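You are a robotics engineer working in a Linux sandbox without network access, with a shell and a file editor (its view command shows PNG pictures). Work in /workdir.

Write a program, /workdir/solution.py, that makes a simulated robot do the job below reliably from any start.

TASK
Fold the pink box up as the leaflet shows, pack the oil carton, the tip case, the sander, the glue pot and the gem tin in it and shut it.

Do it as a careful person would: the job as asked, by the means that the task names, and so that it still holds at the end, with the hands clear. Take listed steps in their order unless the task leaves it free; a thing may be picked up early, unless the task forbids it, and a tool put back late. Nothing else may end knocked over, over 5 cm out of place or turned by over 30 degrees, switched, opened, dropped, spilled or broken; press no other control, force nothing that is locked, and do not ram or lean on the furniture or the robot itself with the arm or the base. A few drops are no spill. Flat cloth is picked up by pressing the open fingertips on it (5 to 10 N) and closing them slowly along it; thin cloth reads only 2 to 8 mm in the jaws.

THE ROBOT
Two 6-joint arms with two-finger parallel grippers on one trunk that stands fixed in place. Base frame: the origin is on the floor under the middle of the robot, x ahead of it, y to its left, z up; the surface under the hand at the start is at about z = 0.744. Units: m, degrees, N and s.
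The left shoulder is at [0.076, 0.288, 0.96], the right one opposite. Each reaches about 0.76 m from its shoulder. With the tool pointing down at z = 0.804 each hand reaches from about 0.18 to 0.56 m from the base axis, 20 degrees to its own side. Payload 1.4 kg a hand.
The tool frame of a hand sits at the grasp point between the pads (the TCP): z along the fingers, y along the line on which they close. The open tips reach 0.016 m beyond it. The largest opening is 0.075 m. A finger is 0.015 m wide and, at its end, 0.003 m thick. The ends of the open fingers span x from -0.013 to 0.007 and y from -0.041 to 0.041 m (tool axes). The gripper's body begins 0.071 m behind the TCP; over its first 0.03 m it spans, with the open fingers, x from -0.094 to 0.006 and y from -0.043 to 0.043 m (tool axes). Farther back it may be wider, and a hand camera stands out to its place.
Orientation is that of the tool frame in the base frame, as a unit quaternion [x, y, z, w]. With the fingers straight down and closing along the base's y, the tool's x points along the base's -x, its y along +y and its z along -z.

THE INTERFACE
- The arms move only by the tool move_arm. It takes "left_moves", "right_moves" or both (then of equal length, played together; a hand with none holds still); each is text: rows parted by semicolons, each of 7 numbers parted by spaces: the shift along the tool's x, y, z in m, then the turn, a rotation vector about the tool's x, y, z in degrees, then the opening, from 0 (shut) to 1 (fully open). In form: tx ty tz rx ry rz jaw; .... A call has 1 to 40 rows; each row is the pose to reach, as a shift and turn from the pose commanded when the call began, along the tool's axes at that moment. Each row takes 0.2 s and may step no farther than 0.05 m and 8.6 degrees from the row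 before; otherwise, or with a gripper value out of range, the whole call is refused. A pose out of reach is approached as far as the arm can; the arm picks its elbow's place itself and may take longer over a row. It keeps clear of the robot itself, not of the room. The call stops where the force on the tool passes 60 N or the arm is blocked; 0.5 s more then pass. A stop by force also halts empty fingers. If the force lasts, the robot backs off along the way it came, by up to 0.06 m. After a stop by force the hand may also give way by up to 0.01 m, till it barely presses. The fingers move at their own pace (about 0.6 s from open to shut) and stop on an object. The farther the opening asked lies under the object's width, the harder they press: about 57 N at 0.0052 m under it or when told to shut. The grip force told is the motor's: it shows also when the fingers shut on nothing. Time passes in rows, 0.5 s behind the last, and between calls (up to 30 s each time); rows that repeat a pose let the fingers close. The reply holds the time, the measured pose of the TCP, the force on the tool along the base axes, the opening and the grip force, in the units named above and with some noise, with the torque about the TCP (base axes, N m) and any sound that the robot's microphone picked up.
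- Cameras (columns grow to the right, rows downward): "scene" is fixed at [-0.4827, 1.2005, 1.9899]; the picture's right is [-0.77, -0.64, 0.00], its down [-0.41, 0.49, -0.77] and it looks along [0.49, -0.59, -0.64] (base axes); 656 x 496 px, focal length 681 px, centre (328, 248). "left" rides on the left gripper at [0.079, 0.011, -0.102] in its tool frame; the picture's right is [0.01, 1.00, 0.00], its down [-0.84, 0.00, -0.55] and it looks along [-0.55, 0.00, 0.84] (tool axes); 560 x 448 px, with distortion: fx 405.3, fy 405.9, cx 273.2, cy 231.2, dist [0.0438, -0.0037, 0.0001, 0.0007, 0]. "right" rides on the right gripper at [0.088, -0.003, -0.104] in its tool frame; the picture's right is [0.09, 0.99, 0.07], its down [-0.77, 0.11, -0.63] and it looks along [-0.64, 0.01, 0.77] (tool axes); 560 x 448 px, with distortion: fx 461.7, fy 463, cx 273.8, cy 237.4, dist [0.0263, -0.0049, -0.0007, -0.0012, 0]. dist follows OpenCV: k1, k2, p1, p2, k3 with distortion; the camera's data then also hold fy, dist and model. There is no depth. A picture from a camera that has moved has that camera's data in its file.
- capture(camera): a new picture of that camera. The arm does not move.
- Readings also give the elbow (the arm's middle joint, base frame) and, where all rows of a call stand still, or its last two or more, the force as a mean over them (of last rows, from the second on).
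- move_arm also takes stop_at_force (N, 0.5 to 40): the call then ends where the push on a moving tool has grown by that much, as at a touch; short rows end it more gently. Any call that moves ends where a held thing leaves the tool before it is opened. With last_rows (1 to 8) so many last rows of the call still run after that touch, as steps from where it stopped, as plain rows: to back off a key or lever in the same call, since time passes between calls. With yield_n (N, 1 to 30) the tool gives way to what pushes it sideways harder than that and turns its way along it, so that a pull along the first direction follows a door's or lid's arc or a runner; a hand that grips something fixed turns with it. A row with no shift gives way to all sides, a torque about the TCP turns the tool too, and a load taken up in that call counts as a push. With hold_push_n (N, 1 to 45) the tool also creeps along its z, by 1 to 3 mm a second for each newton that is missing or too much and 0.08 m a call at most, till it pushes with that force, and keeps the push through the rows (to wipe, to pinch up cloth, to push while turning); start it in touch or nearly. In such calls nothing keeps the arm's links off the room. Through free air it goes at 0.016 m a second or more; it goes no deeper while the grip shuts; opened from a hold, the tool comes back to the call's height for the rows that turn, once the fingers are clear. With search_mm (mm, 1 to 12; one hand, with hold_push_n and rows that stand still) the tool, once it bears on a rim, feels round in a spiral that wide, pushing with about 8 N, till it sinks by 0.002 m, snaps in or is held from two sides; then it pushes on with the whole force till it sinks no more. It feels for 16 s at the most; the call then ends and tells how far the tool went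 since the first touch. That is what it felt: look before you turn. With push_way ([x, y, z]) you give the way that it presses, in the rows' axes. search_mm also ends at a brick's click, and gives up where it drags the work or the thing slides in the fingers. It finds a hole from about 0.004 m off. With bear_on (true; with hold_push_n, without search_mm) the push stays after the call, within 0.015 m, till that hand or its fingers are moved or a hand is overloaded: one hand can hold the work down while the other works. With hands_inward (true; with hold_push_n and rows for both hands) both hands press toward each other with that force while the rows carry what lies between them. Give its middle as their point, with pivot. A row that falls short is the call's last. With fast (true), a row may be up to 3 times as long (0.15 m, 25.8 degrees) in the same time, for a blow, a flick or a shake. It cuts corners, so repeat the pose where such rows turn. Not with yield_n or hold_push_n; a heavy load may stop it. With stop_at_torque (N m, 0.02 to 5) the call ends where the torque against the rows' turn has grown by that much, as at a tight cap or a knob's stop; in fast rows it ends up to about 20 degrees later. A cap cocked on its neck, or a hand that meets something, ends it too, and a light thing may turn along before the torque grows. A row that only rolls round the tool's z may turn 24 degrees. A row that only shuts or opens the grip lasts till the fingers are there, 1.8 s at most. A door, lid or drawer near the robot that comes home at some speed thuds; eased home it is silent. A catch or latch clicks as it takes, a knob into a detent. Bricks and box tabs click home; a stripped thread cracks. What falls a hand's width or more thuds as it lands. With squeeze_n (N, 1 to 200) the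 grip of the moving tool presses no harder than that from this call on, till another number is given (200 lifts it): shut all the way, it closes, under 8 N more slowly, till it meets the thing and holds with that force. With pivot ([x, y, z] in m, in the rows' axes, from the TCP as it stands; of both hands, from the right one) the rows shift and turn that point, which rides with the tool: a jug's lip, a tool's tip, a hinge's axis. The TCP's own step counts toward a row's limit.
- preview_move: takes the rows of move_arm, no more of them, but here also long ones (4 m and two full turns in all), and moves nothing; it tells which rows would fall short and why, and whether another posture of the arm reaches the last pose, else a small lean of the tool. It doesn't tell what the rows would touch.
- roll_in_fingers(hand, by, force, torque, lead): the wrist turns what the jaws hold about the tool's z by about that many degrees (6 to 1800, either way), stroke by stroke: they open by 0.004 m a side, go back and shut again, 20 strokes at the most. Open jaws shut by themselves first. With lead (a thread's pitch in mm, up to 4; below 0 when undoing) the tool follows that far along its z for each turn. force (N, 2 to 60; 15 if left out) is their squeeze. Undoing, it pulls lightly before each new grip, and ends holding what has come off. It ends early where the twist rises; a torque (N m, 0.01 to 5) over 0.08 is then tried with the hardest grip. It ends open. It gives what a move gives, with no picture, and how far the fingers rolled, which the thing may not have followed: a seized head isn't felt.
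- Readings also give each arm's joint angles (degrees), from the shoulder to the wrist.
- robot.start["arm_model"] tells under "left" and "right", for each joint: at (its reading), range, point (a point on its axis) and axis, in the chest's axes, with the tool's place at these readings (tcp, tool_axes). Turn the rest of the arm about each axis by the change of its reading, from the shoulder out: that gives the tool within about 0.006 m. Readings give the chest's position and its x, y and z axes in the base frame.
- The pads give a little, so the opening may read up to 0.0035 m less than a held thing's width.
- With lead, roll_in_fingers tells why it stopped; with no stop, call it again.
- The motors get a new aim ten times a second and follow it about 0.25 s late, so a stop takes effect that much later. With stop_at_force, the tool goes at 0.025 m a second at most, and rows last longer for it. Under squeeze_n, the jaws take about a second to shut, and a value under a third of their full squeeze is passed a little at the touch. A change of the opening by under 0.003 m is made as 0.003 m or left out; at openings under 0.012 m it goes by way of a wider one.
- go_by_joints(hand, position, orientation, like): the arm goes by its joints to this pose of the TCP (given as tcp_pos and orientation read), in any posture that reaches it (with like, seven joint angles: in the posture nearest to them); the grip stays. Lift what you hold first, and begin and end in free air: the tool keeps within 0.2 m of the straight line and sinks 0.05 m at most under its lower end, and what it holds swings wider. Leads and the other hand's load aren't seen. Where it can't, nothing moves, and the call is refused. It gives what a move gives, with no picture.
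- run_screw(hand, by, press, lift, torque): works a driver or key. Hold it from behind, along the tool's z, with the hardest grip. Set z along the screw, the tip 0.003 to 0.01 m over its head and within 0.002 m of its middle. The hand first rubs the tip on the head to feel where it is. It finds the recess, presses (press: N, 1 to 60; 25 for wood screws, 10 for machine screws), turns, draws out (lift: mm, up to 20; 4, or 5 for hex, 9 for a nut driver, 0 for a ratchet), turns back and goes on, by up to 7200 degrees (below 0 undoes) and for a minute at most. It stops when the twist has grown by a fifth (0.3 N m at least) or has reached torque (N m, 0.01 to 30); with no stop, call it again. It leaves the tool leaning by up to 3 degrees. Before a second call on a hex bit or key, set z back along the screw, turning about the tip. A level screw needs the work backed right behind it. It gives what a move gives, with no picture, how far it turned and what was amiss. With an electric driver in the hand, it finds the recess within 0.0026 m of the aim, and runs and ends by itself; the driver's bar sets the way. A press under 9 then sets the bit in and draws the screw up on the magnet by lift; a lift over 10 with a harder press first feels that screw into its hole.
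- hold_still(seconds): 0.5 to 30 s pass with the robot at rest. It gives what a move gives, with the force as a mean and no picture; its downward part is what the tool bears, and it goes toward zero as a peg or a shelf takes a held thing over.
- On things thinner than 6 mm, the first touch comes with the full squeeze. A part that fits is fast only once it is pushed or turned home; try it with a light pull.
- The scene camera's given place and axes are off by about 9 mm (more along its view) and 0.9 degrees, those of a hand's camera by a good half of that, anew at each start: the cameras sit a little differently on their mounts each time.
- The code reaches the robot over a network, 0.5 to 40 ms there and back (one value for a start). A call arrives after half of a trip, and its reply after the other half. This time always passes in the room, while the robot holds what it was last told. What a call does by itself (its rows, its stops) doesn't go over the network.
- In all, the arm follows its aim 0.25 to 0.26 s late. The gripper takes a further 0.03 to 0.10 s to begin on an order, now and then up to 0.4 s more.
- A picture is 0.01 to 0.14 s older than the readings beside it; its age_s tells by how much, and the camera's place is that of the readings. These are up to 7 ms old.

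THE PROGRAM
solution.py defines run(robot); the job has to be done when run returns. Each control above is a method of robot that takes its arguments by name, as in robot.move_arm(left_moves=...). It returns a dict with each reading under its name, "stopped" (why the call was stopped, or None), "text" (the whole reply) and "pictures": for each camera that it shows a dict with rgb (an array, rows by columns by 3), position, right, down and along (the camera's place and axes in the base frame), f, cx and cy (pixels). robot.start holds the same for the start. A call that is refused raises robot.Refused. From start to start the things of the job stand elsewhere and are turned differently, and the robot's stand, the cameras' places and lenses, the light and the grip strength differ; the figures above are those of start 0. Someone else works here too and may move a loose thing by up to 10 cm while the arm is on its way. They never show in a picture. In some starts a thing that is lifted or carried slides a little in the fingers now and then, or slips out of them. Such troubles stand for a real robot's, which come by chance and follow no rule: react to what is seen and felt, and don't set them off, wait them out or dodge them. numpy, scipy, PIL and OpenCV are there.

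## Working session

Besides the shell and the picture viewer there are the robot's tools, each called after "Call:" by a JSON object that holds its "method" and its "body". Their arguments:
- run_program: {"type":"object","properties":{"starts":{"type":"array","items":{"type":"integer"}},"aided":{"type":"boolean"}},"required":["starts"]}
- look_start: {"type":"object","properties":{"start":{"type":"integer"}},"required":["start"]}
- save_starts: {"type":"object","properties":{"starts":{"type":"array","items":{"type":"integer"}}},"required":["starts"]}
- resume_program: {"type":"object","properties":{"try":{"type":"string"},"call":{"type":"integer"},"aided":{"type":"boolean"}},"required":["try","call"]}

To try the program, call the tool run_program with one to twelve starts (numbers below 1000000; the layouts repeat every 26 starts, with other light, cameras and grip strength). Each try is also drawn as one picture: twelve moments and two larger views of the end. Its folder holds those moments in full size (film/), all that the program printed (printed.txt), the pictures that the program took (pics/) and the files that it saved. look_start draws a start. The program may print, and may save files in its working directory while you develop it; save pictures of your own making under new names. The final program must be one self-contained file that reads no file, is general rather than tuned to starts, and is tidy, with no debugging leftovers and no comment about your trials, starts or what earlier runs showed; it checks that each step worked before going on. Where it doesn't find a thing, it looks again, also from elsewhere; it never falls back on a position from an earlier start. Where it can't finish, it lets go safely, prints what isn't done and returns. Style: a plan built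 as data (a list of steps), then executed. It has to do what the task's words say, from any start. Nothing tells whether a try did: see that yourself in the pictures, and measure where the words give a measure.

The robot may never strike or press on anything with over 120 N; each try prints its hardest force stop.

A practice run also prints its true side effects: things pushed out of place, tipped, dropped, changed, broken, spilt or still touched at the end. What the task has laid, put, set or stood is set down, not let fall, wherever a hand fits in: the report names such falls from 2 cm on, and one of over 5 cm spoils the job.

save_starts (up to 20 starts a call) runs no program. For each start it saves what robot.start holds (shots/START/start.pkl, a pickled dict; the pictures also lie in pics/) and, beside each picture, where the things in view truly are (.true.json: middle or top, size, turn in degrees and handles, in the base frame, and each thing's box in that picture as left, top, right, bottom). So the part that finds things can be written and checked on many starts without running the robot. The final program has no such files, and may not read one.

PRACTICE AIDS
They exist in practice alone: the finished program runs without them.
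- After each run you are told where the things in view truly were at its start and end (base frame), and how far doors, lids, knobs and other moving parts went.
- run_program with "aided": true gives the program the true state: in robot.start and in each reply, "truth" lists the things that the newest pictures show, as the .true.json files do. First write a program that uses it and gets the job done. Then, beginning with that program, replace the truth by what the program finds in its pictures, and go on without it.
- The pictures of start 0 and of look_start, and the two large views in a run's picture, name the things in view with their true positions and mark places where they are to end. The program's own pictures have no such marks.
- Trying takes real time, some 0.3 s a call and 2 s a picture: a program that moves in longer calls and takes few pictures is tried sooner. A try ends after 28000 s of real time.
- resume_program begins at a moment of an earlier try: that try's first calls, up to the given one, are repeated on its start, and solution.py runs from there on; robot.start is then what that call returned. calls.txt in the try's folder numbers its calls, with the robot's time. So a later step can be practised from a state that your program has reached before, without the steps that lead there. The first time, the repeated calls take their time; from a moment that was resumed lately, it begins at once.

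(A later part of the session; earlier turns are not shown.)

```bash
cd /workdir && cat src/j_job* src/z_run*
```

```text
class Job:
    """What is known of the work, and the doings that all steps share."""

    def __init__(self, robot):
        self.rig = Rig(robot)
        self.eyes, self.planner = Eyes(self.rig), Planner(self.rig)
        self.box = Box(np.array([0.4, 0.15, TABLE]), 0)  # where to look first
        self.front = None  # the table reaches at least this near to the robot
        self.goods = {}  # where each thing to pack was last seen
        self.unseen = {}  # where a close look has failed to show a thing
        self.packed = {}  # where each packed thing lies, in the box's own axes
        self.achieved = set()

    @property
    def loose(self):
        """The creases that are bent, and not locked by the front wall's tabs."""
        locked = LOCKED if "front wall" in self.achieved else ()
        return [name for name, angle in self.box.angles.items() if abs(angle) > 3 and name not in locked]

    def choose(self, boxes, strokes):
        """Cost, route and ways of the best pair of candidates that the robot's own check allows."""
        for cost, ways in islice(self.planner.ranking(boxes, strokes), 7):
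            route, price = self.planner.route({h: way[0] for h, way in ways.items()}, boxes[0])
            if price < 2 and self.rig.allows(route, ways):
                return cost, route, ways
        return np.inf, None, None

    def engage(self, choice):
        """Bring the hands to the beginnings of the chosen ways."""
        _, route, ways = choice
        if not ways:
            raise Failed("the hands find no room")
        self.rig.travel(route, {h: way[0] for h, way in ways.items()})
        return next(iter(ways)), *ways.values()

    def cheapest(self, drafts):
        return min((self.choose(*draft) for draft in drafts), key=lambda choice: choice[0])

    def viewer(self, hand, target, count=1, swing=0, dip=60):
        return viewing(hand, self.eyes.mount[hand], target, swing - 50 * SIGN[hand], count, dip)

    def pictures(self, targets, swing=0, dip=60):
        self.engage(self.choose([self.box], [self.viewer(h, target, 1, swing, dip) for h, target in zip(HANDS, targets)]))
        return [self.eyes.take(camera) for camera in Eyes.CAMERAS]

    def adopt(self, box, share):
        if share > Eyes.ENOUGH:
            self.box, self.planner.table = box, box.origin[2] - CARD / 2
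        return share > Eyes.ENOUGH

    def look(self, *creases):
        """Find the box's place and the angles of these creases, from elsewhere if need be."""
        views, middles = [], [self.box.place(name, PANELS[name].outline.mean(0)) for name in creases]
        for swing in (0, 30, -30):
            views += self.pictures([np.mean([self.box.rim.mean(0), *middles * 3], 0)] * 2, swing)
            box = self.eyes.search(views, self.eyes.relocate(views[-3:], self.box) if swing else self.box, creases)
            if self.adopt(*self.eyes.fit(views, box, sorted({*creases, *self.loose}))):
                return
        raise Failed("the box is not to be made out")

    def glance(self, *creases):
        """Follow a small shift of the box and the folding of these creases, with the hands where they are."""
        views, box = [self.eyes.take(camera) for camera in Eyes.CAMERAS], self.box
        for name in creases:
            box = self.eyes.scan(views, box, name)
        if not self.adopt(*self.eyes.fit(views, box, sorted({*creases, *self.loose}), (20, 12, 8, 5, 3))):
            raise Failed("the box is not where it was")
        if np.abs(self.box.rim - box.rim).max() > 0.04:
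            raise Failed("the box has moved")

    def stand(self, draft, station):
        """Choose how to do a move. If it can't be done well here, first shift the box toward the station."""
        choice = self.cheapest(draft(self.box, h) for h in HANDS)
        least, goal = choice[0] - 0.5, None
        for count, box in enumerate(self.planner.stations(self.box, station, self.front) if least > 0.5 else ()):
            cost = self.cheapest(draft(box, h) for h in HANDS)[0]
            if cost < least:
                least, goal = cost, box
            if least < 0.6 + 0.1 * count:
                break
        if goal:
            self.shift(goal)
            return self.cheapest(draft(self.box, h) for h in HANDS)
        return choice

    def shift(self, goal):
        """Move the box: by a side if one stands, else with fingertips on its floor."""
        path = self.planner.path(self.box, goal, self.front)[0]
        boxes = [path[0]] * 2 + path + [path[-1]] * 2
        strokes = [gripping(h, boxes, side_grip(side), [0.45] * 2 + [0] * len(path) + [0.45] * 2)
                   for h in HANDS for side in self.box.standing]
        hand, way, _ = self.engage(self.cheapest(
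            (boxes, [stroke, self.viewer(OTHER[stroke.hand], self.box.origin, len(boxes))])
            for stroke in strokes or [sliding(h, boxes) for h in HANDS]))
        self.rig.move({hand: way[1:3]}, rows=4)
        self.rig.move({hand: [aim.shifted(0.004 * Z) if strokes else aim for aim in way[2:-2]]}, 0.06)
        self.rig.move({hand: way[-3:]}, rows=3)
        self.box = goal
        self.look()

    @contextmanager
    def holding(self, draft, station):
        """One hand holds the box while the other does a move. Gives that hand, its way and the holder's.

        The draft makes the box's states and both hands' strokes from a box and the working hand."""
        hand, way, hold = self.engage(self.stand(draft, station))
        planned = self.box
        self.rig.move({OTHER[hand]: hold[1:4]}, 0.06, 4)
        self.glance()
        way, hold = ([aim.carried(planned, self.box) for aim in aims] for aims in (way, hold))
        yield hand, way, hold
        self.rig.move({OTHER[hand]: hold[2::-1]}, rows=3)

    def let_go(self):
        """Open what grips and draw both hands back along their fingers."""
        rig = self.rig
        rig.relax()
        rig.squeeze, top = 200, self.box.rim[:, 2].max() + 0.03
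        opened = {h: replace(aim, jaw=min(1, aim.jaw + 0.25)) for h, aim in rig.aim.items()}
        with suppress(Failed):
            rig.move(opened, rows=3)
            rig.move({h: backed(aim, 0.06 * (aim.at[2] < top)) for h, aim in opened.items()})
        rig.relax()

    def expect(self, hand, least, most, complaint):
        if not least < self.rig.gap(hand) < most:
            raise Failed(complaint)

    def recover(self, subject):
        self.let_go()
        with suppress(Failed):
            if self.front is not None:
                self.look(*FRONT if subject in FRONT else {subject} & set(PANELS))


@dataclass
class Step:
    """An attempt on a subject; it is repeated until it reports that it has worked."""

    title: str
    attempt: callable
    subject: str
    tries: int = 7


PLAN = [
    Step("find the", survey, "blank"),
    Step("prise up the side on the", catch_early, "right"),
    *(Step("fold up the", fold_side, f"{side} side") for side in HANDS),
    *(Step("fold in the", fold_ear, f"{side} {end} ear") for side in HANDS[::-1] for end in ("front", "back")),
    Step("fold and lock the", fold_front, "front wall"),
    Step("raise the", fold_back, "back wall"),
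    *(Step("fold in the", fold_wing, f"{side} wing") for side in HANDS),
    Step("fold in the", fold_flap, "flap"),
    *(Step("pack the", pack, name, 16) for name in GOODS),
    Step("shut the", shut_lid, "lid"),
]


def carry_out(job, step):
    for _ in range(step.tries):
        try:
            if step.subject in job.achieved or step.attempt(job, step.subject):
                job.achieved.add(step.subject)
                return True
        except (Failed, job.rig.robot.Refused) as trouble:
            print(f"{step.subject}: {trouble}")
            job.recover(step.subject)
    return False


def run(robot):
    job = Job(robot)
    for number, step in enumerate(PLAN):
        if not carry_out(job, step):
            job.let_go()
            print("Not done:", "; ".join(f"{step.title} {step.subject}" for step in PLAN[number:]))
            return
    print("The box is folded, packed and shut.")
```

```bash
cd /workdir && cat src/f_view* src/g_eyes* src/h_find*
```

```text
def lineage(name):
    return [name, *lineage(PANELS[name].parent)] if name else []


class View:
    """A picture freed of distortion, with its camera's pose and the arm's readings at that moment."""

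    def __init__(self, camera, picture, q):
        self.camera, self.q = camera, q
        self.focal = np.array([picture["f"], picture.get("fy", picture["f"])])
        self.centre = np.array([picture["cx"], picture["cy"]])
        matrix = np.vstack([np.c_[np.diag(self.focal), self.centre], Z])
        self.rgb = cv2.undistort(np.asarray(picture["rgb"], np.uint8), matrix, np.array(picture.get("dist", [0.0] * 5)))
        self.logs = np.log(cv2.GaussianBlur(self.rgb.astype(np.float32), (0, 0), 0.8) + 12)
        red, green, blue = self.logs.transpose(2, 0, 1)
        self.pink = np.minimum((red + blue) / 2 - green, 0.7 * (red - green) + 0.02)
        self.free = np.zeros(self.pink.shape, np.uint8)  # 1 where no part of the robot is in the way
        self.free[9:-9, 9:-9] = 1
        self.place = self.axes = self.card = None

    def depths(self, points):
        return (points - self.place) @ self.axes[:, 2]

    def pixels(self, points):
        local = (points - self.place) @ self.axes
        return local[..., :2] / np.maximum(local[..., 2:], 0.01) * self.focal + self.centre

    def on_level(self, pixels, height):
        """Where the rays of these pixels come to a height."""
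        rays = ((pixels - self.centre) / self.focal) @ self.axes[:, :2].T + self.axes[:, 2]
        return self.place + rays * (height - self.place[2]) / np.minimum(rays[..., 2:], -0.01)

    @staticmethod
    def sample(image, pixels, order=0):
        return map_coordinates(image, [pixels[..., 1], pixels[..., 0]], order=order)

    def hide(self, balls):
        """Leave out what an arm covers."""
        depths, middles, radii = self.depths(balls), self.pixels(balls), 1.15 * Arm.RADII + 0.003
        ring = rot(Z, np.arange(0, 360, 30))[:, :2, 0]
        for group in Arm.GROUPS:
            rims = [middles[k] + ring * self.focal * radii[k] / depths[k] for k in group if depths[k] > 1.5 * radii[k]]
            if rims:
                cv2.fillConvexPoly(self.free, cv2.convexHull(np.vstack(rims).astype(np.int32)), 0)

    def face(self, box, name):
        """Offset from a panel's middle plane to the face that this camera sees."""
        turn, shift = box.frame(name)
        return np.sign((self.place - shift) @ turn[:, 2]) * CARD / 2 * Z

    def render(self, box, shrink=1):
        """Picture of the box: each face bears its panel's number, cut edges and the room 0."""
        def remoteness(name):
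            covered = name == "floor" or "front ear" in name and box.angles["inner wall"] > 45
            return covered + np.linalg.norm(box.place(name, PANELS[name].outline.mean(0)) - self.place)

        image = np.zeros(np.array(self.pink.shape) // shrink, np.uint8)
        for name in sorted(PANELS, key=remoteness, reverse=True):
            (turn, shift), face, (ends, out) = box.frame(name), self.face(box, name), CUTS[name]
            ends = ends[(((self.place - shift) @ turn - ends[:, 0]) * out).sum(1) > 0]
            rims = np.concatenate([ends + face, ends[:, ::-1] - face], 1)
            for shapes, number in ((rims, 0), ([PANELS[name].outline + face], list(PANELS).index(name) + 1)):
                corners = (self.pixels(box.place(name, shapes)) + 0.5) / shrink - 0.5
                cv2.fillPoly(image, list((corners * 16).astype(np.int32)), number, shift=4)
        return image

    def from_above(self, image, xs, ys, height):
        """What a picture shows of a level plane: one row for each x, one column for each y."""
        pixels = self.pixels(np.stack(np.meshgrid(xs, ys, height, indexing="ij"), -1)[:, :, 0]).astype(np.float32)
        return cv2.remap(image, pixels, None, cv2.INTER_LINEAR)

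    @cached_property
    def votes(self):
        """At half size: how much each pixel speaks for a face of the box, and for a border of one."""
        contrast = cv2.morphologyEx(self.logs[..., 1], cv2.MORPH_GRADIENT, np.ones((3, 3)))
        return [cv2.resize(image * self.free, None, fx=0.5, fy=0.5, interpolation=cv2.INTER_AREA)
                for image in (self.card, np.minimum(8 * contrast, 2) - 0.6)]

    def agreement(self, box):
        """How pink the picture is on the box's faces, and how rich in contrast along their borders."""
        image, (faces, borders) = self.render(box, 2), self.votes
        outlines = cv2.morphologyEx(image, cv2.MORPH_GRADIENT, cv2.getStructuringElement(cv2.MORPH_CROSS, (3, 3)))
        return faces[image > 0].sum() + borders[outlines > 0].sum()

    def edges(self, box):
        """The box's edge points that should show: panel names, flat coordinates, and normals in the picture."""
        image, found = self.render(box), []
        for number, (name, panel) in enumerate(PANELS.items(), 1):
            flat, out = panel.border[0] + self.face(box, name), panel.border[1]
            at, beyond, along = self.pixels(box.place(name, [flat, flat + out / 1000, flat + np.cross(out, Z) / 1000]))
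            normals = unit(along - at) @ [[0, 1], [-1, 0]]
            normals *= np.sign(((beyond - at) * normals).sum(1, keepdims=True))
            shows = (self.sample(image, at - 2 * normals) == number) & (self.sample(self.free, at) > 0)
            shows &= (self.sample(image, at + 1.5 * normals) == 0) | (self.sample(image, at + 2.5 * normals) == 0)
            found += [(name, flat[shows], normals[shows])] if shows.any() else []
        return found

    def nearest_edge(self, at, normals, reach):
        """How far along each normal (pixels) the pink ends; not a number where it doesn't."""
        steps = np.arange(-reach - 1.5, reach + 1.6, 0.5)
        line = at[:, None] + normals[:, None] * steps[:, None]
        card, free = self.sample(self.card, line, 1), self.sample(self.free, line)
        drop = (card[:, :-6] - card[:, 6:] + card[:, 2:-4] - card[:, 4:-2]) * free[:, :-6] * free[:, 6:]
        best = np.argmax(drop * np.exp(-0.7 * (steps[3:-3] / reach) ** 2), 1)
        return np.where(drop[np.arange(len(best)), best] > 0.6, steps[3:-3][best], np.nan)


def screws(axes, points):
    """Motions that turn about these axes, as shift of the origin and turn."""
    return np.c_[np.cross(points, axes), axes]


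class Eyes:
    """Takes pictures and fits the box to them. Each fit also improves what is known of the cameras.

    A camera's errors: six joint offsets (rad), shift (m) and turn (rad) on its mount, shift of
    the arm's foot, and the width (pixels) by which pink bleeds over an edge."""

    CAMERAS = (*HANDS, "scene")
    ENOUGH = 0.45  # share of the edges that a good fit explains
    HAND_ERRORS = np.r_[0.015, 0.02, 0.02, 0.035, 0.035, 0.035, [0.004] * 3, [0.006] * 3, [0.004] * 3, 0.5]
    SCENE_ERRORS = np.r_[[0.001] * 6, [0.008] * 3, [0.01] * 3, [0.001] * 3, 0.5]
    JITTER = np.r_[0.0015, 0.002, 0.002, 0.004, 0.004, 0.004, [0.0003] * 3, [0.0005] * 6, 0.3]  # anew in each picture

    def __init__(self, rig):
        self.rig, self.mount = rig, {}
        for camera in self.CAMERAS:
            picture = rig.robot.start["pictures"][camera]
            place, axes = rig.reading(camera) if camera in HANDS else (np.zeros(3), np.eye(3))
            lens = unrotvec(rotvec(np.array([picture["right"], picture["down"], picture["along"]]).T))
            self.mount[camera] = (picture["position"] - place) @ axes, axes.T @ lens
        self.known = np.r_[np.zeros(48), TABLE]  # the cameras' errors, then the table's height
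        self.weights = np.diag(np.r_[self.HAND_ERRORS, self.HAND_ERRORS, self.SCENE_ERRORS, 0.008] ** -2)
        self.level = {}  # for each camera, the pinkness that parts card from table

    def errors(self, camera):
        return slice(16 * self.CAMERAS.index(camera), 16 * self.CAMERAS.index(camera) + 16)

    def seat(self, view, errors):
        """Give a view the pose that these errors mean; return the motion that each of them makes."""
        place, axes, joints = np.zeros(3), np.eye(3), np.zeros((6, 6))
        if view.camera in HANDS:
            arm, q = self.rig.arm[view.camera], view.q + np.degrees(errors[:6])
            (place, axes), joints = arm.forward(q), screws(*arm.hinges(q))
            place = place - arm.shift
        shift, turn = self.mount[view.camera]
        view.place, view.axes = place + errors[12:15] + axes @ (shift + errors[6:9]), axes @ unrotvec(errors[9:12]) @ turn
        return np.vstack([joints, np.c_[axes.T, np.zeros((3, 3))], screws(axes.T, view.place), np.eye(3, 6)])

    def take(self, camera):
        rig = self.rig
        picture = rig.robot.capture(camera=camera)["pictures"][camera]
        view = View(camera, picture, rig.joints(camera) if camera in HANDS else None)
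        self.seat(view, self.known[self.errors(camera)])
        for h in HANDS:
            view.hide(rig.arm[h].balls(rig.joints(h) + rig.offset[h], rig.gap(h) / OPENING))
        self.tint(view)
        return view

    def tint(self, view):
        """Mark a view's pixels from 1 for card to -1 for anything else."""
        level = self.level.get(view.camera)
        if level is None:
            x, y = grid(np.arange(0.3, 0.8, 0.01), np.arange(-0.4, 0.5, 0.01))
            pixels = view.pixels(np.c_[x, y, np.full(len(x), self.known[-1])])
            values = view.sample(view.pink, pixels)[view.sample(view.free, pixels) > 0]
            level = np.percentile(values, 20) + 0.06 if len(values) else 0.06
        view.card = np.clip((view.pink - level) / 0.06, -1, 1).astype(np.float32)

    def see_fingertips(self, hand, views):
        """Correct a camera's seat by where its pictures show the tips of the open fingers."""
        view, mount = copy(views[0]), slice(self.errors(hand).start + 6, self.errors(hand).start + 12)
        brightest = np.exp(np.max([v.logs.mean(2) for v in views], 0))

        def expected(errors, z=0.016):
            view.place, view.axes = self.mount[hand][0] + errors[:3], unrotvec(errors[3:]) @ self.mount[hand][1]
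            return view.pixels(np.array([[0.0055, side * 0.0397, z] for side in (1, -1)]))

        seen, span = [], np.arange(-40, 40, 0.5)
        for at, root in zip(expected(self.known[mount]), expected(self.known[mount], 0)):
            window = at + span[:, None, None] * unit(at - root) + span[:, None] * (unit(at - root) @ [[0, 1], [-1, 0]])
            shades = view.sample(brightest, window, 1)
            parts = cv2.connectedComponents(np.uint8(shades < np.percentile(shades, [1, 70]).mean()))[1]
            finger = parts == np.bincount(parts[0], parts[0] > 0).argmax()
            top = np.flatnonzero(finger.sum(1) > 2).max(initial=0)
            if not (6 < top < len(span) - 3 and 0 < finger[top - 6].sum() < 36):
                return
            seen += list(window[top, round(np.flatnonzero(finger[top - 6]).mean())])
        rows = np.zeros((4, len(self.known)))
        rows[:, mount] = approx_fprime(self.known[mount], lambda errors: expected(errors).ravel(), 1e-5)
        self.weights += rows.T @ rows
        self.known += np.linalg.solve(self.weights, rows.T @ (seen - expected(self.known[mount]).ravel()))

    def learn_levels(self, views, box):
        for camera in {view.camera for view in views}:
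            inside, outside = [], []
            for view in (view for view in views if view.camera == camera):
                near = cv2.blur((view.render(box) > 0).astype(np.float32), (9, 9))
                around = cv2.dilate(near, np.ones((25, 25))) > 0.01
                inside += list(view.pink[(near > 0.99) & (view.free > 0)][::7])
                outside += list(view.pink[around & (near < 0.01) & (view.free > 0)][::3])
            if min(len(inside), len(outside)) > 200:
                self.level[camera] = 0.55 * np.percentile(inside, 25) + 0.45 * np.percentile(outside, 70)

    @staticmethod
    def likeliest(views, boxes):
        """The box that agrees best with the views; without good reason, the creases stay as in the first."""
        return max(boxes, key=lambda box: sum(view.agreement(box) for view in views)
                   - sum(abs(box.angles[name] - boxes[0].angles[name]) for name in PANELS) / 2)

    def scan(self, views, box, *names):
        tries = [box.folded(dict(zip(names, angles))) for angles in zip(*grid(*[range(-45, 110, 5 * len(names))] * len(names)))]
        return self.likeliest(views, [box] + [b for b in tries if b.possible(names)])

    def relocate(self, views, box):
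        """Roughly where a box has got to that was moved far."""
        shifts = np.arange(-0.12, 0.13, 0.03)
        return self.likeliest(views, [box.nudged(by, ()) for by in zip(*grid(shifts, shifts, range(-60, 61, 15)))])

    def search(self, views, box, names):
        """Move the box and the named creases until it agrees best with the views."""
        steps = np.diag([0.002, 0.002, 1] + [2] * len(names))
        pairs = [steps[3 + k] - steps[3 + names.index(PANELS[name].parent)]
                 for k, name in enumerate(names) if PANELS[name].parent in names]
        if names == FRONT:
            box = self.scan(views, box, *names)
        for size in (8, 4, 2, 1):
            for name in names if size > 2 else ():
                box = self.scan(views, box, name)
            for _ in range(4):
                before = box
                for step in (*steps, *pairs):
                    tries = [box.nudged(sign * size * step, names) for sign in (1, -1)]
                    box = self.likeliest(views, [box] + [b for b in tries if b.possible(names)])
                if box is before:
                    break
        return box

    def fit(self, views, box, names=(), reaches=(10, 6, 4, 3)):
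        """Lay the box's edges on those in the views. Returns it and the share of edge points that fit."""
        start = np.r_[self.known, np.zeros(3 + len(names) + 16 * len(views))]
        prior = block_diag(self.weights, np.diag(np.r_[0.02, 0.02, 5.0, [6] * len(names), np.tile(self.JITTER, len(views))] ** -2))
        state, own = start.copy(), 52 + len(names)

        def current():
            return replace(box, origin=np.r_[box.origin[:2], state[48] + CARD / 2]).nudged(state[49:own], names)

        for reach in reaches:
            now, rows, misses = current(), [np.zeros((0, len(state)))], [np.zeros(0)]
            creases = {n: screws([now.frame(n)[0] @ PANELS[n].hinge], now.place(n, PANELS[n].crease))[0] for n in names}
            for k, view in enumerate(views):
                lasting, passing = self.errors(view.camera), slice(own + 16 * k, own + 16 * k + 16)
                errors = state[lasting] + state[passing]
                motions = np.zeros((len(state), 7))
                motions[lasting] = motions[passing] = block_diag(-self.seat(view, errors), 1)
                motions[48:51, :3] = Z, X, Y
                motions[51, :6] = np.radians(screws([Z], now.origin))
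                for name, flat, normals in view.edges(now):
                    for i, crease in enumerate(names):
                        motions[52 + i, :6] = np.radians(creases[crease]) * (crease in lineage(name))
                    points = now.place(name, flat)
                    at = view.pixels(points)
                    slope = ((view.pixels(points[:, None] + 1e-4 * np.eye(3)) - at[:, None]) * normals[:, None]).sum(2) / 1e-4
                    rows.append(np.c_[slope, np.cross(points, slope), np.ones(len(at))] @ motions.T)
                    misses.append(view.nearest_edge(at + errors[15] * normals, normals, reach))
            rows, misses = np.vstack(rows), np.concatenate(misses)
            count, rows, misses = len(rows), rows[np.isfinite(misses)], misses[np.isfinite(misses)]
            step = np.zeros(len(state))
            for scale in (reach, reach / 2, reach / 3, reach / 4):
                trust = 3 / reach ** 2 / (1 + ((misses - rows @ step) / scale) ** 2)
                weights = prior + rows.T @ (trust[:, None] * rows)
                step = np.linalg.solve(weights, rows.T @ (trust * misses) + prior @ (start - state))
            state += step
        share = (np.abs(misses - rows @ step) < 1.5).sum() / max(count, 40)
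        if share > self.ENOUGH:
            self.known, self.weights = state[:49], np.linalg.inv(np.linalg.inv(weights)[:49, :49])
            for h in HANDS:
                errors = self.known[self.errors(h)]
                self.rig.offset[h], self.rig.arm[h].shift = np.degrees(errors[:6]), errors[12:15]
        return current(), share


CELL = 0.004
XS, YS = np.arange(-0.05, 1, CELL), np.arange(-0.7, 0.8, CELL)  # the map of the table
IN_REACH = np.outer(abs(XS - 0.46) < 0.28, abs(YS) < 0.55)


def table_map(views, images, height):
    """Mean of what the views show of a level plane; 0 where none sees it."""
    sums, counts = np.sum([[view.from_above(np.float32(layer * view.free), XS, YS, height) for layer in (image, 1)]
                           for view, image in zip(views, images)], 0)
    return sums / np.maximum(counts, 1)


def match_outline(votes, outlines, turns):
    """Place and turn at which flat outlines best cover a map's votes, and the mean contrast there."""
    half, found = int(max(np.linalg.norm(o, axis=1).max() for o in outlines) / CELL) + 5, []
    for turn in turns:
        inside = np.zeros((2 * half + 1, 2 * half + 1), np.float32)
        for outline in outlines:
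            cv2.fillPoly(inside, [np.int32(((outline @ rot(Z, turn).T)[:, 1::-1] / CELL + half).round())], 1)
        around = cv2.dilate(inside, np.ones((9, 9))) - inside
        score = cv2.filter2D(votes, -1, inside / inside.sum() - around / around.sum())
        i, k = np.unravel_index(score.argmax(), score.shape)
        found.append((score[i, k], XS[i], YS[k], turn))
    return max(found)


def find_blank(views, table):
    votes = table_map(views, [view.card for view in views], table)
    score, x, y, turn = match_outline(votes, [panel.outline for panel in PANELS.values()], range(-180, 180, 4))
    return Box(np.array([x, y, table + CARD / 2]), turn) if score > 0.5 else None


def find_board(views, table):
    """The blue-grey board, as a block as high as the goods on it."""
    images = []
    for view in views:
        blue = view.logs[..., 2] - view.logs[..., 0]
        wood = np.nanpercentile(view.from_above(np.where(view.free, blue, np.nan), XS[90:200], YS[60:280], table), 30)
        images.append(np.clip((blue - wood - 0.3) / 0.15, -1, 1))
    votes, corners = table_map(views, images, table + BOARD) * IN_REACH, np.array([X + Y, Y - X, -X - Y, X - Y])
    (score, x, y, turn), size = max((match_outline(votes, [corners * size], range(0, 180, 3)), size)
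                                    for size in ([length, 0.058, 0] for length in (0.138, 0.148, 0.158)))
    size = np.add(size, [0.003, 0.003, 0])
    return Block(rot(Z, turn), np.array([x, y, table]), -size, size + (BOARD + GOOD) * Z) if score > 0.5 else None


def find_towel(views, box):
    """The pink heap to the right of the blank, if there is one."""
    pink = table_map(views, [view.card for view in views], box.origin[2]) > 0.3
    heaps = cv2.findContours(cv2.morphologyEx(np.uint8(pink), cv2.MORPH_OPEN, np.ones((5, 5))),
                             cv2.RETR_EXTERNAL, cv2.CHAIN_APPROX_SIMPLE)[0]
    for heap in sorted(heaps, key=cv2.contourArea, reverse=True):
        (x, y), size, turn = cv2.minAreaRect(np.float32(np.c_[XS[heap[:, 0, 1]], YS[heap[:, 0, 0]]]))
        if min(size) > 0.08 and x > 0.3 and y < box.origin[1] - 0.15:
            half = np.r_[size, 0] / 2
            return {"towel": Block(rot(Z, turn), np.array([x, y, box.origin[2]]), -half, half + 0.03 * Z)}
    return {}


def find_leaflet(views, table):
    """The leaflet's sheet and foot, found by its three rows of four pink drawings."""
    x, y, turn = grid(np.arange(0.38, 0.8, 0.008), np.arange(0.2, 0.85, 0.008), range(-30, 31, 5))
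    lean, (across, up) = rot(Y, 28), grid(0.101 * np.arange(-1.5, 2), [0.048, 0.135, 0.222])
    spots = np.c_[0 * up, across, up] + np.array([0 * Y, 0.05 * Y, -0.05 * Y, 0.045 * Z, -0.045 * Z])[:, None]
    places, score = np.c_[x, y, 0 * x + table], 0
    for view in views:
        pixels = view.pixels(np.einsum("nij,skj->snki", rot(Z, turn) @ lean, spots) + places[:, None])
        pink = view.sample(cv2.blur(view.pink, (5, 5)), pixels)
        contrast = np.clip(pink[0] - np.sort(pink[1:], 0)[2], -0.05, 0.05) * view.sample(view.free, pixels[0])
        score = score + contrast.mean(1)
    best = np.argmax(score)
    if score[best] < 0.015:
        return None
    frame, low = rot(Z, turn[best]), np.array([0, -0.21, 0])
    return {"leaflet": Block(frame @ lean, places[best], low, np.array([0.01, 0.21, 0.3])),
            "leaflet's foot": Block(frame, places[best], low, np.array([0.195, 0.21, 0.01]))}


@dataclass
class Good:
    """A thing to pack: the middle of its underside, the heading of its length, its length and its width."""

    origin: np.ndarray
    turn: float
    length: float
    width: float

    @property
    def round(self):
        return self.length == self.width

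    def near(self, other):
        return np.linalg.norm(self.origin - other.origin) < 0.02 and abs(wrap(self.turn - other.turn, 180)) < 15

    @property
    def block(self):
        half = np.array([self.length, self.width, 0]) / 2 * (0.9 if self.round else 1)
        return Block(rot(Z, self.turn), self.origin, -half, half + GOOD * Z)

    @property
    def corners(self):
        block = self.block
        return np.c_[tuple(grid(*zip(block.low, block.high)))] @ block.turn.T + self.origin


BOARD, GOOD = 0.007, 0.017  # heights of the board and of the goods
CUBOIDS = {  # length, width, and how strongly a pixel's log colours show the thing's hue
    "oil carton": (0.070, 0.030, lambda r, g, b: np.minimum(1.4 * (g - r), 1.8 * (g - b))),
    "tip case": (0.068, 0.034, lambda r, g, b: np.minimum(b - g, 0.65 * (b - r))),
    "sander": (0.060, 0.025, lambda r, g, b: np.min([1.2 * (r - g), g - b, 0.38 * (r - b)], 0)),
}


def patches(image, levels):
    """Hulls of a picture's patches that lie above each of these levels."""
    image = cv2.morphologyEx(image, cv2.MORPH_CLOSE, np.ones((3, 3)))
    for level in levels:
        for contour in cv2.findContours(np.uint8(image > level), cv2.RETR_LIST, cv2.CHAIN_APPROX_SIMPLE)[0]:
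            if cv2.contourArea(contour, True) < -300:
                yield cv2.convexHull(contour)[:, 0]


def find_cuboid(view, name, floor):
    """A coloured thing's footprint is where its outline, taken at its top and at its foot, overlaps."""
    length, width, hue = CUBOIDS[name]
    logs = view.logs + 5 * np.maximum(view.logs - np.log(255), 0)  # a clipped colour is brighter than it reads
    shade, found = hue(*logs.transpose(2, 0, 1)) * view.free, []
    for hull in patches(shade, np.geomspace(0.04, 0.6, 24)):
        height = floor(view.on_level(hull.mean(0), TABLE + GOOD))
        area, common = cv2.intersectConvexConvex(*(np.float32(view.on_level(hull, z)[:, :2] * 1000)
                                                   for z in (height + GOOD, height)))
        if area < 500:
            continue
        a, b, c, _ = cv2.boxPoints(cv2.minAreaRect(common)) / 1000
        short, long = sorted((b - a, c - b), key=np.linalg.norm)
        good = Good(np.r_[(a + c) / 2, height], heading(long), np.linalg.norm(long), np.linalg.norm(short))
        if abs(good.length - length) < 0.013 and abs(good.width - width) < 0.01:
            drawn = cv2.fillConvexPoly(np.zeros_like(view.free), cv2.convexHull(np.int32(view.pixels(good.corners).round())), 1)
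            rim, around = drawn > cv2.erode(drawn, np.ones((5, 5))), cv2.dilate(drawn, np.ones((7, 7))) > drawn
            ranks = np.array([10, 15, 20, 30, 45, 60, 80])
            contrast = np.mean(np.percentile(shade[rim], ranks) - np.percentile(shade[around], 100 - ranks))
            if contrast > 0.085 and view.free[around].mean() > 0.8:
                found.append((contrast, good))
    return [(name, good) for _, good in sorted(found, key=lambda pair: pair[0])]


def find_tins(view, floor):
    """The things with a round white label: the glue pot is black around it, the gem tin golden."""
    ring, found = rot(Z, np.arange(0, 360, 10))[:, :, 0], []
    for hull in patches(view.logs.min(2) * view.free, np.arange(4.5, 5.5, 0.08)):
        height = floor(view.on_level(hull.mean(0), TABLE + GOOD))
        label = np.float32(view.on_level(hull, height + GOOD)[:, :2] * 1000)
        middle, radius = cv2.minEnclosingCircle(label)
        roundness, at = cv2.contourArea(label) / (np.pi * radius ** 2), np.r_[np.divide(middle, 1000), height]
        if roundness > 0.87 and 11 < radius < 18:
            rings = view.pixels(at + GOOD * Z + ring * (radius + np.array([-4, 0, 1, 2, 3]))[:, None, None] / 1000)
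            green, blue = (view.sample(view.logs[..., k], rings, 1) for k in (1, 2))
            green, blue = green[1:] - np.median(green[0]), blue[1:] - np.median(blue[0])
            golden, dark = np.percentile((green - blue)[:3].max(0), 60), -np.median(green.min(0))
            if golden + dark > 0.4:
                found.append((roundness, "gem tin" if golden > 0.14 * dark else "glue pot", Good(at, 0, 0.035, 0.035)))
    found.sort(key=lambda entry: entry[0])
    return [(name, good) for k, (_, name, good) in enumerate(found)
            if all(np.linalg.norm(good.origin - better.origin) > 0.02 for *_, better in found[k + 1:])]


def find_goods(view, floor):
    """The best sighting of each thing; floor gives the height on which a thing lies at a place."""
    return dict(sum((find_cuboid(view, name, floor) for name in CUBOIDS), find_tins(view, floor)))
```

```bash
cd /workdir && cat src/e_plan* src/i_strokes*
```

```text
@dataclass
class Stroke:
    """Candidates for one hand's way: its aims, what each candidate costs, and the panels it may touch."""

    hand: str
    aims: list
    cost: np.ndarray
    touches: tuple = ()
    margin: float = 0.0  # room to leave beyond the usual
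    boxes: list = ()  # states of the box to keep clear of, in place of those of the move


def shortfall(room, wanted):
    """Penalty that is 0 with the wanted room, 1 with none, and grows fast beyond."""
    lack = np.maximum(1 - room / wanted, 0)
    return lack ** 2 + 4 * np.maximum(lack - 0.8, 0)


class Planner:
    """Chooses poses and routes that keep the arms clear of each other, the box and the room."""

    BODY = [Block(np.eye(3), np.zeros(3), np.array(low), np.array(high)) for low, high in (
        ((-0.13, -0.4, 0.86), (0.14, 0.4, 0.93)), ((-0.08, -0.08, 0), (0.08, 0.08, 1.8)),
        ((0, 0.25, 0.92), (0.17, 0.35, 1.05)), ((0, -0.35, 0.92), (0.17, -0.25, 1.05)))]
    USABLE = 6.0  # highest cost of a way that may be taken
    WANTED = np.where(np.arange(len(Arm.RADII)) < Arm.FINGERS, 0.008, 0.02)

    def __init__(self, rig):
        self.rig, self.obstacles, self.table = rig, {}, TABLE
        self.random = np.random.default_rng(0)

    def clearance(self, balls, box, touches=()):
        """Free room around each ball."""
        room = balls[..., 2] - self.table
        for name in touches:
            room = np.minimum(room, (box.slab(name) if name in PANELS else self.obstacles[name]).distance(balls))
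        if touches:
            room[..., Arm.RADII < 0.009] = 1
        for block in (*self.BODY, *(b for n, b in self.obstacles.items() if n not in touches),
                      *(box.slab(name) for name in PANELS if name not in touches)):
            room = np.minimum(room, block.distance(balls))
        return room - Arm.RADII

    @staticmethod
    def gap(first, second):
        """Least room between two arms' balls."""
        big = (Arm.RADII > 0.007) | (Arm.RADII < 0.0035)
        a, b, radii = first[..., big, :], second[..., big, :], Arm.RADII[big]
        squares = (a * a).sum(-1)[..., None] + (b * b).sum(-1)[..., None, :] - 2 * a @ np.swapaxes(b, -1, -2)
        return (np.sqrt(np.abs(squares)) - radii[:, None] - radii).min((-1, -2))

    def rate(self, stroke, boxes, keep):
        """The best candidates of a stroke: index, cost, and the balls as they stand and as commanded."""
        arm = self.rig.arm[stroke.hand]
        q, room = map(np.array, zip(*(arm.inverse(*aim.pose) for aim in stroke.aims)))
        cost = stroke.cost + shortfall(room.min(0), 10) + (((q[0] - self.rig.joints(stroke.hand)) / 500) ** 2).sum(1)
        best = np.argsort(cost + 0.3 * self.random.random(len(cost)))[:np.clip((cost < cost.min() + 2).sum(), keep, 800)]
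        cost, worst, balls = cost[best], 0, []
        for joints, aim, box in zip(q[:, best], (aim.pick(best) for aim in stroke.aims), stroke.boxes or boxes):
            led = joints + arm.strain(joints, aim.at, aim.force) - self.rig.offset[stroke.hand]
            balls.append([arm.balls(joints, aim.jaw), arm.balls(led, aim.jaw) - arm.shift])
            ends = np.minimum(led - arm.limits[:, 0], arm.limits[:, 1] - led).min(-1)
            body = np.min([block.distance(balls[-1][1]) - Arm.RADII for block in self.BODY], (0, 2))
            near = shortfall(self.clearance(balls[-1][0], box, stroke.touches), self.WANTED + stroke.margin).max(-1)
            worst = np.maximum(worst, near + shortfall(ends, 4) + shortfall(body, 0.03))
        order = np.argsort(cost + worst)[:keep]
        return best[order], (cost + worst)[order], np.moveaxis(np.array(balls, np.float32), 2, 0)[order]

    def ranking(self, boxes, strokes):
        """Costs and ways of the usable pairs of two strokes' candidates, the best first."""
        index, cost, balls = self.rate(strokes[0], boxes, 12)
        if cost[0] > self.USABLE:
            return
        others, extra, beside = self.rate(strokes[1], boxes, 120)
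        total, checked = cost[:, None] + extra + 0.15, set()
        while total.min() < self.USABLE:
            i, k = np.unravel_index(total.argmin(), total.shape)
            if i in checked:
                yield total[i, k], {s.hand: [aim.pick(n) for aim in s.aims] for s, n in zip(strokes, (index[i], others[k]))}
                total[i] = total[:, k] = np.inf
            else:
                gaps = self.gap(balls[i], beside).min(1) - [0, 0.012]
                total[i] += shortfall(gaps, np.array([0.035, 0.018])).max(-1) - 0.15
                checked.add(i)

    def crowding(self, box, poses, front):
        """Penalty for the box at poses (x, y, heading) near other things or over the table's edge."""
        places = np.concatenate([poses[..., :2], np.full_like(poses[..., :1], box.origin[2])], -1)
        rim = (box.rim - box.origin) @ rot(Z, box.turn - poses[..., 2]) + places[..., None, :]
        room = np.min([block.distance(rim).min(-1) for block in self.obstacles.values()], 0)
        return shortfall(room, 0.03) + shortfall(poses[..., 0] - front - 0.04, 0.03)

    def path(self, box, goal, front):
        """States of the box on a free way over the table, and how much worse that is than its ends."""
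        ends = np.array([[*b.origin[:2], b.turn] for b in (box, goal)])
        s = np.linspace(0, 1, 9)[:, None]
        bulges = np.c_[tuple(grid((0, -0.03, 0.03, -0.06), (0, -0.03, 0.03), (0, -12, 12)))]
        poses = ends[0] + s * (ends[1] - ends[0]) + 4 * s * (1 - s) * bulges[:, None]
        bad = self.crowding(box, poses, front)
        price = bad.max(1) - bad[:, [0, -1]].max(1)
        best = np.argmin(price + np.abs(bulges) @ [2, 2, 0.005])
        return [box.moved(*pose) for pose in poses[best]], price[best]

    def stations(self, box, wish, front):
        """Free places for the box, spreading out from the wished one. It can be turned only by a standing side."""
        turns = range(-60, 81, 10) if box.standing else [box.turn]
        poses = np.c_[tuple(grid(np.arange(0.3, 0.53, 0.02), np.arange(0, 0.31, 0.02), turns))]
        bad, scale = self.crowding(box, poses, front), np.array([0.04, 0.07, 20])
        score = np.linalg.norm((poses - wish) / scale, axis=1) + 4 * bad + 100 * (bad > 0.7)
        for _ in range(16):
            best = np.argmin(score)
            if score[best] < 100 and self.path(box, box.moved(*poses[best]), front)[1] < 1.5:
                yield box.moved(*poses[best])
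            score += 3 * np.exp(-(((poses - poses[best]) / scale) ** 2).sum(1))

    def route(self, aims, box):
        """Rows of joint angles that take the hands to these aims through free air."""
        rig = self.rig
        ends = np.array([[rig.arm[h].inverse(*a.get(h, rig.aim[h]).pose)[0] for h in HANDS] for a in ({}, aims)])
        moving = np.ptp(ends, axis=0).max(1, keepdims=True) > 0

        def curve(bulges, count):
            s = np.linspace(0, 1, count)[:, None, None]
            bulge = (1 - s) * bulges[:, :1] + s * bulges[:, 1:]
            return ends[0] + s * (ends[1] - ends[0]) + 4 * s * (1 - s) * bulge

        def price(bulges):
            q = curve(bulges, 26)
            balls = [rig.arm[h].balls(q[:, :, k], max(rig.aim[h].jaw, aims.get(h, rig.aim[h]).jaw))
                     for k, h in enumerate(HANDS)]
            bad = shortfall(self.gap(*balls), 0.04)
            for k, h in enumerate(HANDS):
                if h in aims:
                    low, high = rig.arm[h].limits.T
                    bad += shortfall(np.minimum(q[:, :, k] - low, high - q[:, :, k]).min(-1), 5)
                    bad += shortfall(self.clearance(balls[k], box).min(-1), 0.025)
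            return np.maximum(bad - bad[:, [0, -1]].max(1, keepdims=True), 0).sum(1)

        best, spread = np.zeros((1, 2, 2, 6)), 16
        for _ in range(6 if price(best)[0] > 0.02 else 0):
            tries = best + spread * moving * self.random.normal(size=(60, 2, 2, 6)) * np.linspace(0, 1, 60)[:, None, None, None]
            best, spread = tries[[np.argmin(price(tries) + (tries ** 2).sum((1, 2, 3)) / 2e4)]], spread * 0.8
        fine = curve(best, 200)[0]
        way = np.r_[0, np.cumsum((np.abs(np.diff(fine, axis=0)) / [6, 7, 7, 8, 8, 8]).max((1, 2)))]
        eased = (1 - np.cos(np.linspace(0, np.pi, int(way[-1] * 1.2) + 4))) / 2
        return fine[np.minimum(np.searchsorted(way, eased * way[-1]), 199)], price(best)[0]


LEANS = np.array([(azimuth, tilt) for tilt in (0, 10, 20, 30, 38, 45, 52, 58, 65, 72)
                  for azimuth in np.linspace(-180, 180, min(1 + tilt // 2, 18), endpoint=False)])
FRONT = ("front wall", "wall top", "inner wall")
BACK = ("back wall", "lid")
FRONT_EARS = ("left front ear", "right front ear")
LOCKED = FRONT + FRONT_EARS + ("left side", "right side")


def leaning(lean, yaw):
    """Tool axes for an index into LEANS and a turn about the upright."""
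    azimuth, tilt = LEANS[lean].T
    return attitude(azimuth, tilt, yaw - azimuth)


def backed(aim, distance=0.055):
    return aim.shifted(-distance * aim.axes[..., 2])


@dataclass
class Grip:
    """Places (flat coordinates, mm) at which to take a panel by its faces, and the fingers' headings in it."""

    panel: str
    spots: list
    way: float
    spread: float = 40
    touches: tuple = ()

    def candidates(self):
        spot, turn, flip = grid(range(len(self.spots)), np.arange(-self.spread, self.spread + 1, 10), (1, -1))
        z, y = rot(Z, self.way + turn) @ X, np.outer(flip, Z)
        return np.array(self.spots)[spot] / 1000, np.stack([np.cross(y, z), y, z], -1), (turn / 80) ** 2 + 0.03 * spot


def side_grip(side, places=(0, 15, -15)):
    return Grip(side + " side", [(u, SIGN[side] * 119, 0) for u in places], -90 * SIGN[side],
                touches=(side + " front ear", side + " back ear"))


def front_grip(hand):
    return Grip("front wall", [(-103, SIGN[hand] * v, 3) for v in (52, 30, 0)], 0, 60, FRONT + FRONT_EARS)


def tab_grip(name):
    if name == "flap":
        return Grip(name, [(281, v, 0) for v in (0, 30, -30, 55, -55)], 180, 70, ("lid",))
    sign = SIGN[name.split()[0]]
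    if "wing" in name:
        return Grip(name, [(230, sign * 117, 0)], -140 * sign, 50, ("lid",))
    return Grip(name, [(114 * PANELS[name].way[0], sign * 124, 0)], -90 * sign)


def gripping(hand, boxes, grip, jaws):
    """The fingers ride with a panel; they come and leave along themselves."""
    flat, local, cost = grip.candidates()
    aims = [Aim(box.place(grip.panel, flat), box.frame(grip.panel)[0] @ local, jaw) for box, jaw in zip(boxes, jaws)]
    for end in (0, -1):
        aims[end] = backed(aims[end]) if aims[end].jaw else aims[end]
    return Stroke(hand, aims, cost, (grip.panel, *grip.touches))


def clamping(hand, boxes, grip, weight):
    """Hold the box by a wall and bear down on it."""
    stroke = gripping(hand, boxes, grip, [0.45] * 2 + [0] * (len(boxes) - 2))
    stroke.aims[3:] = [replace(aim, force=-weight * Z) for aim in stroke.aims[3:]]
    return stroke


def pinning(hand, box, count, weight, spots, panel="floor"):
    """Press down on a level panel with shut fingertips."""
    spot, lean, yaw = grid(range(len(spots)), range(len(LEANS)), range(-180, 180, 30))
    aim = Aim(box.place(panel, np.array(spots) / 1000)[spot] + CARD / 2 * Z, leaning(lean, yaw), 0, -weight * Z)
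    aims = [aim.shifted(0.07 * Z), aim.shifted(0.012 * Z), replace(aim, force=-3 * Z)] + [aim] * (count - 3)
    below = [name for name in PANELS if box.frame(name)[0][2, 2] > 0.96 or panel == "lid"]
    return Stroke(hand, aims, 0.3 * (LEANS[lean, 1] / 100) ** 2, tuple(below))


def seating(hand, box):
    """Press on the double wall's inner edge, with the fingertips' ends lying across it."""
    stroke = pinning(hand, box, 4, 32, [(-132, SIGN[hand] * v, 0) for v in (40, 60, 80)], "wall top")
    askew = stroke.aims[0].axes[..., 1] @ box.frame("floor")[0][:, 0]
    return replace(stroke, cost=4 * stroke.cost + 3 * askew ** 2, touches=LOCKED)


def staying(hand, aim, count, touches):
    return Stroke(hand, [replace(aim, at=aim.at[None], axes=aim.axes[None])] * count, np.zeros(1), touches)


def propping(hand, box, leant, count, weight):
    """Pin the floor from where the gripper's body stops the lid, once that leans as in the second state."""
    stroke = pinning(hand, box, count, weight, [(0, v, 0) for v in (0, 30, -30)])
    (turn, shift), back, (tcp, axes) = leant.frame("lid"), box.frame("floor")[0][:, 0], stroke.aims[-1].pose
    balls = (tcp[:, None] + Arm.GRIPPER[:, :3] @ np.swapaxes(axes, 1, 2) - shift) @ turn
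    room = np.where(balls[..., 0] < 0.275, balls[..., 2] - Arm.GRIPPER[:, 3], 1).min(1) / -(back @ turn[:, 2])
    return replace(stroke, aims=[replace(aim, at=aim.at + np.outer(room, back)) for aim in stroke.aims], boxes=[box] * count,
                   cost=stroke.cost + ((room - 0.06) / 0.08) ** 2 + 100 * (room > 0.064))


def sliding(hand, boxes):
    """Open fingertips press on the flat blank and take it along."""
    azimuth, tilt, roll = grid(range(-180, 180, 10), (0, 10, 20, 30, 45), (0, 180))
    force = 4.5 * unit(boxes[-1].origin - boxes[0].origin) - 12 * Z
    aims = [Aim(box.place("floor", [0.04, 0, CARD / 2]), attitude(azimuth, tilt, roll), 1, force) for box in boxes]
    aims[2] = replace(aims[2], force=force * Z)
    for k, height in ((0, 0.07), (1, 0.012), (-2, 0.012), (-1, 0.07)):
        aims[k] = aims[k].shifted(height * Z)
    return Stroke(hand, aims, (tilt / 100) ** 2, tuple(PANELS))


def sweeping(hand, boxes, panel, spots, forces, gaps, turns=(0,), touches=()):
    """Shut fingers push on a panel's outer face, or stay a gap off it."""
    spot, lean, yaw, turn = grid(range(len(spots)), range(len(LEANS)), range(-180, 180, 20), turns)
    flat, outline, (x, z, radius) = np.array(spots)[spot] / 1000, PANELS[panel].outline, Arm.FINGER.T
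    balls = np.vstack([np.c_[x, side * (radius - 0.001), z] for side in (1, -1)]) - TIP
    aims, worst = [], 0
    for share, box, force, gap in zip(np.linspace(0, 1, len(boxes)), boxes, forces, gaps):
        frame, axes = box.frame(panel)[0], leaning(lean, yaw + share * turn)
        local = balls @ np.swapaxes(axes, 1, 2) @ frame + flat[:, None]
        over = ((local > outline.min(0) - 0.002) & (local < outline.max(0) + 0.002))[..., :2].all(-1)
        off = np.where(over, local[..., 2] + np.tile(radius, 2), 0).max(1) + CARD / 2
        aims.append(Aim(box.place(panel, flat - np.outer(off + gap, Z)), axes, 0, force * frame[:, 2]))
        worst = np.maximum(worst, off)
    return Stroke(hand, aims, (worst / 0.04) ** 2 + abs(turn) / 600 + 0.03 * spot, (panel, *touches))


def crimping(hand, boxes, grip, rows):
    """Open fingers astride a tab's parent push the tab over, then pinch both together.

    Each row: the room (mm) left to the tab and to the parent (none for the pinch), the push,
    and the turn by which the finger behind the parent leads."""
    name, panel, (flat, local, cost) = grip.panel, PANELS[grip.panel], grip.candidates()
    flat = flat - np.outer((flat - panel.crease) @ panel.way, panel.way)
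    z = np.arange(16, -44, -2)
    edges = (np.r_[np.c_[0 * z + 6, 0 * z, z], np.c_[0.82 * z - 21, 0 * z, z]] / 1000 - TIP) @ np.swapaxes(local, 1, 2)
    along, extent = (edges + flat[:, None]) @ panel.hinge, panel.outline @ panel.hinge
    lead, aims = np.where((along > extent.min()) & (along < extent.max()), edges @ panel.way, 1).min(1), []
    for box, (room, slack, push, turn) in zip(boxes, rows):
        frame, turned = box.frame(panel.parent)[0], rot(panel.hinge, -turn)
        inward, up = riding([box.angles[name]], [0.03], room / 1000 + CARD / 2)[0]
        gap = (up + CARD / 2 + slack / 1000) / turned[2, 2] if slack else 0
        at = flat - inward * panel.way + (up if gap else CARD) * Z - (np.outer(lead, panel.way) + gap / 2 * Z) @ turned.T
        halfway = frame @ unrotvec(rotvec(frame.T @ boxes[-5].frame(panel.parent)[0]) / 2)  # spares the wrist
        aims.append(Aim(box.place(panel.parent, at), halfway @ turned @ local, (gap or 0.022) / OPENING, -push * frame @ panel.way))
    aims[0], aims[-1] = backed(aims[0]), backed(aims[-1])
    return Stroke(hand, aims, cost, (name, panel.parent))


def riding(angles, lengths, off=1.5):
    """Side view of a chain of folded panels: the place behind its end, and the way that folds it further."""
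    totals = np.radians(np.cumsum(angles))
    normal = np.array([np.sin(totals[-1]), np.cos(totals[-1])])
    return np.array([-np.cos(totals), np.sin(totals)]) @ lengths - off * normal, normal


@dataclass
class Row:
    """A fingertip's place (mm) and push (N), inward and up from one of the floor's creases."""

    place: tuple
    tilt: float
    gap: float = 0
    push: tuple = (0, 0)
    finger: int = -1  # -1 for the outer one, 1 for the inner


def across(hand, box, name, rows, touches, leans, yaws=(0,), places=(0,)):
    """The hand works square to one of the floor's creases, with the jaws opening across it."""
    along, lean, yaw, flip = grid(places, leans, yaws, (90, -90))
    frame, aims = rot(Z, box.turn + heading(-PANELS[name].way)), []
    for row in rows:
        axes = frame @ rot(Z, yaw) @ rot(Y, -row.tilt) @ rot(X, lean) @ rot(Z, flip) @ DOWN
        at = box.place("floor", PANELS[name].crease) + np.outer(along, frame[:, 1]) + frame[:, ::2] @ row.place / 1000
        inner = axes[..., 1] * np.sign(axes[..., 1] @ frame[:, 0])[:, None]
        aims.append(Aim(at - inner * row.finger * row.gap / 2000, axes, row.gap / 1000 / OPENING, frame[:, ::2] @ row.push))
    return Stroke(hand, aims, (lean / max(leans) / 2) ** 2 + (yaw / 40) ** 2 + (along / 0.08) ** 2, (name, "floor", *touches))


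def picking(hand, good):
    """Open fingers come down astride a thing. From their first place the camera sees it."""
    choices = (range(0, 360, 20), (0,), (0,)) if good.round else ((0, 180), range(-12, 13, 6), (0, -12, 12))
    turn, roll, along, aside, lean = grid(*choices, (0, -4, 4), range(-20, 31, 10))
    frame, local = rot(Z, good.turn + turn), np.c_[along, aside, 9 + abs(roll) / 3 + abs(lean) / 10] / 1000
    aim = Aim(good.origin + np.einsum("nij,nj->ni", frame, local), frame @ rot(X, roll) @ rot(Y, lean) @ DOWN,
              (good.width + 0.019) / OPENING, point=TIP - [0.001, 0, 0.006])
    aims = [replace(aim.shifted(aim.axes @ [0.025, 0, -0.07]), jaw=1), aim.shifted(0.04 * Z), aim.shifted(0.022 * Z), aim]
    return Stroke(hand, aims, (lean / 100) ** 2 + (roll / 14) ** 2 + (along / 45) ** 2 + (aside / 15) ** 2, ("board", "floor"))


def packing(hand, good, box, slots):
    """Pick a thing up, lift it over the walls and lower it into one of these slots."""
    pick = picking(hand, good)
    index, slot, flip, tilt = grid(range(len(pick.cost)), range(len(slots)), (0, 180), (0, -10, 10))
    aims, frame = [aim.pick(index) for aim in pick.aims], rot(Z, box.turn)
    grasp = aims[-1]
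    turn = rot(Z, flip - heading(grasp.axes[..., 1].T))
    held = np.einsum("nij,nj->ni", turn, grasp.at - good.origin) * (1 - X)
    laid = Aim(box.place("floor", slots[slot] + held), frame @ turn @ grasp.axes @ rot(Y, tilt),
               (good.width + 0.012) / OPENING, point=grasp.point)
    aims += [backed(grasp, 0.085), laid.shifted(0.08 * Z), laid.shifted(0.025 * Z), laid]
    return replace(pick, aims=aims, cost=pick.cost[index] + (tilt / 18) ** 2)


def raking(hand, name, good, by, cost):
    """Shut fingertips come down behind a thing and draw it along."""
    azimuth, tilt, roll = grid(range(-60, 61, 10), range(10, 61, 5), range(-90, 91, 15))
    behind = ((good.origin - good.corners) @ unit(by)).max() + 0.026
    aim = Aim(good.origin - behind * unit(by) + 0.008 * Z, attitude(heading(-by) + azimuth, tilt, roll))
    end = aim.shifted(by + 0.008 * unit(by))
    return Stroke(hand, [backed(aim.shifted(0.03 * Z), 0.04), aim.shifted(0.02 * Z), aim, end, end.shifted(0.05 * Z)],
                  cost + (tilt / 60) ** 2 + (azimuth / 150) ** 2, ("board", name))


def viewing(hand, mount, target, azimuth, count=1, dip=60):
    """The hand's camera looks down at a target, toward an azimuth if it can."""
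    lean, yaw, distance = grid(range(len(LEANS)), range(-180, 180, 20), (0.3, 0.35, 0.4))
    axes = leaning(lean, yaw)
    sight = axes @ mount[1] @ unit(Z - 0.15 * Y)
    cost = ((sight - attitude(azimuth, 90 - dip)[:, 2]) ** 2).sum(1) + abs(distance - 0.35)
    return Stroke(hand, [Aim(target - sight * distance[:, None], axes, 1, point=mount[0])] * count, cost, margin=0.04)
```

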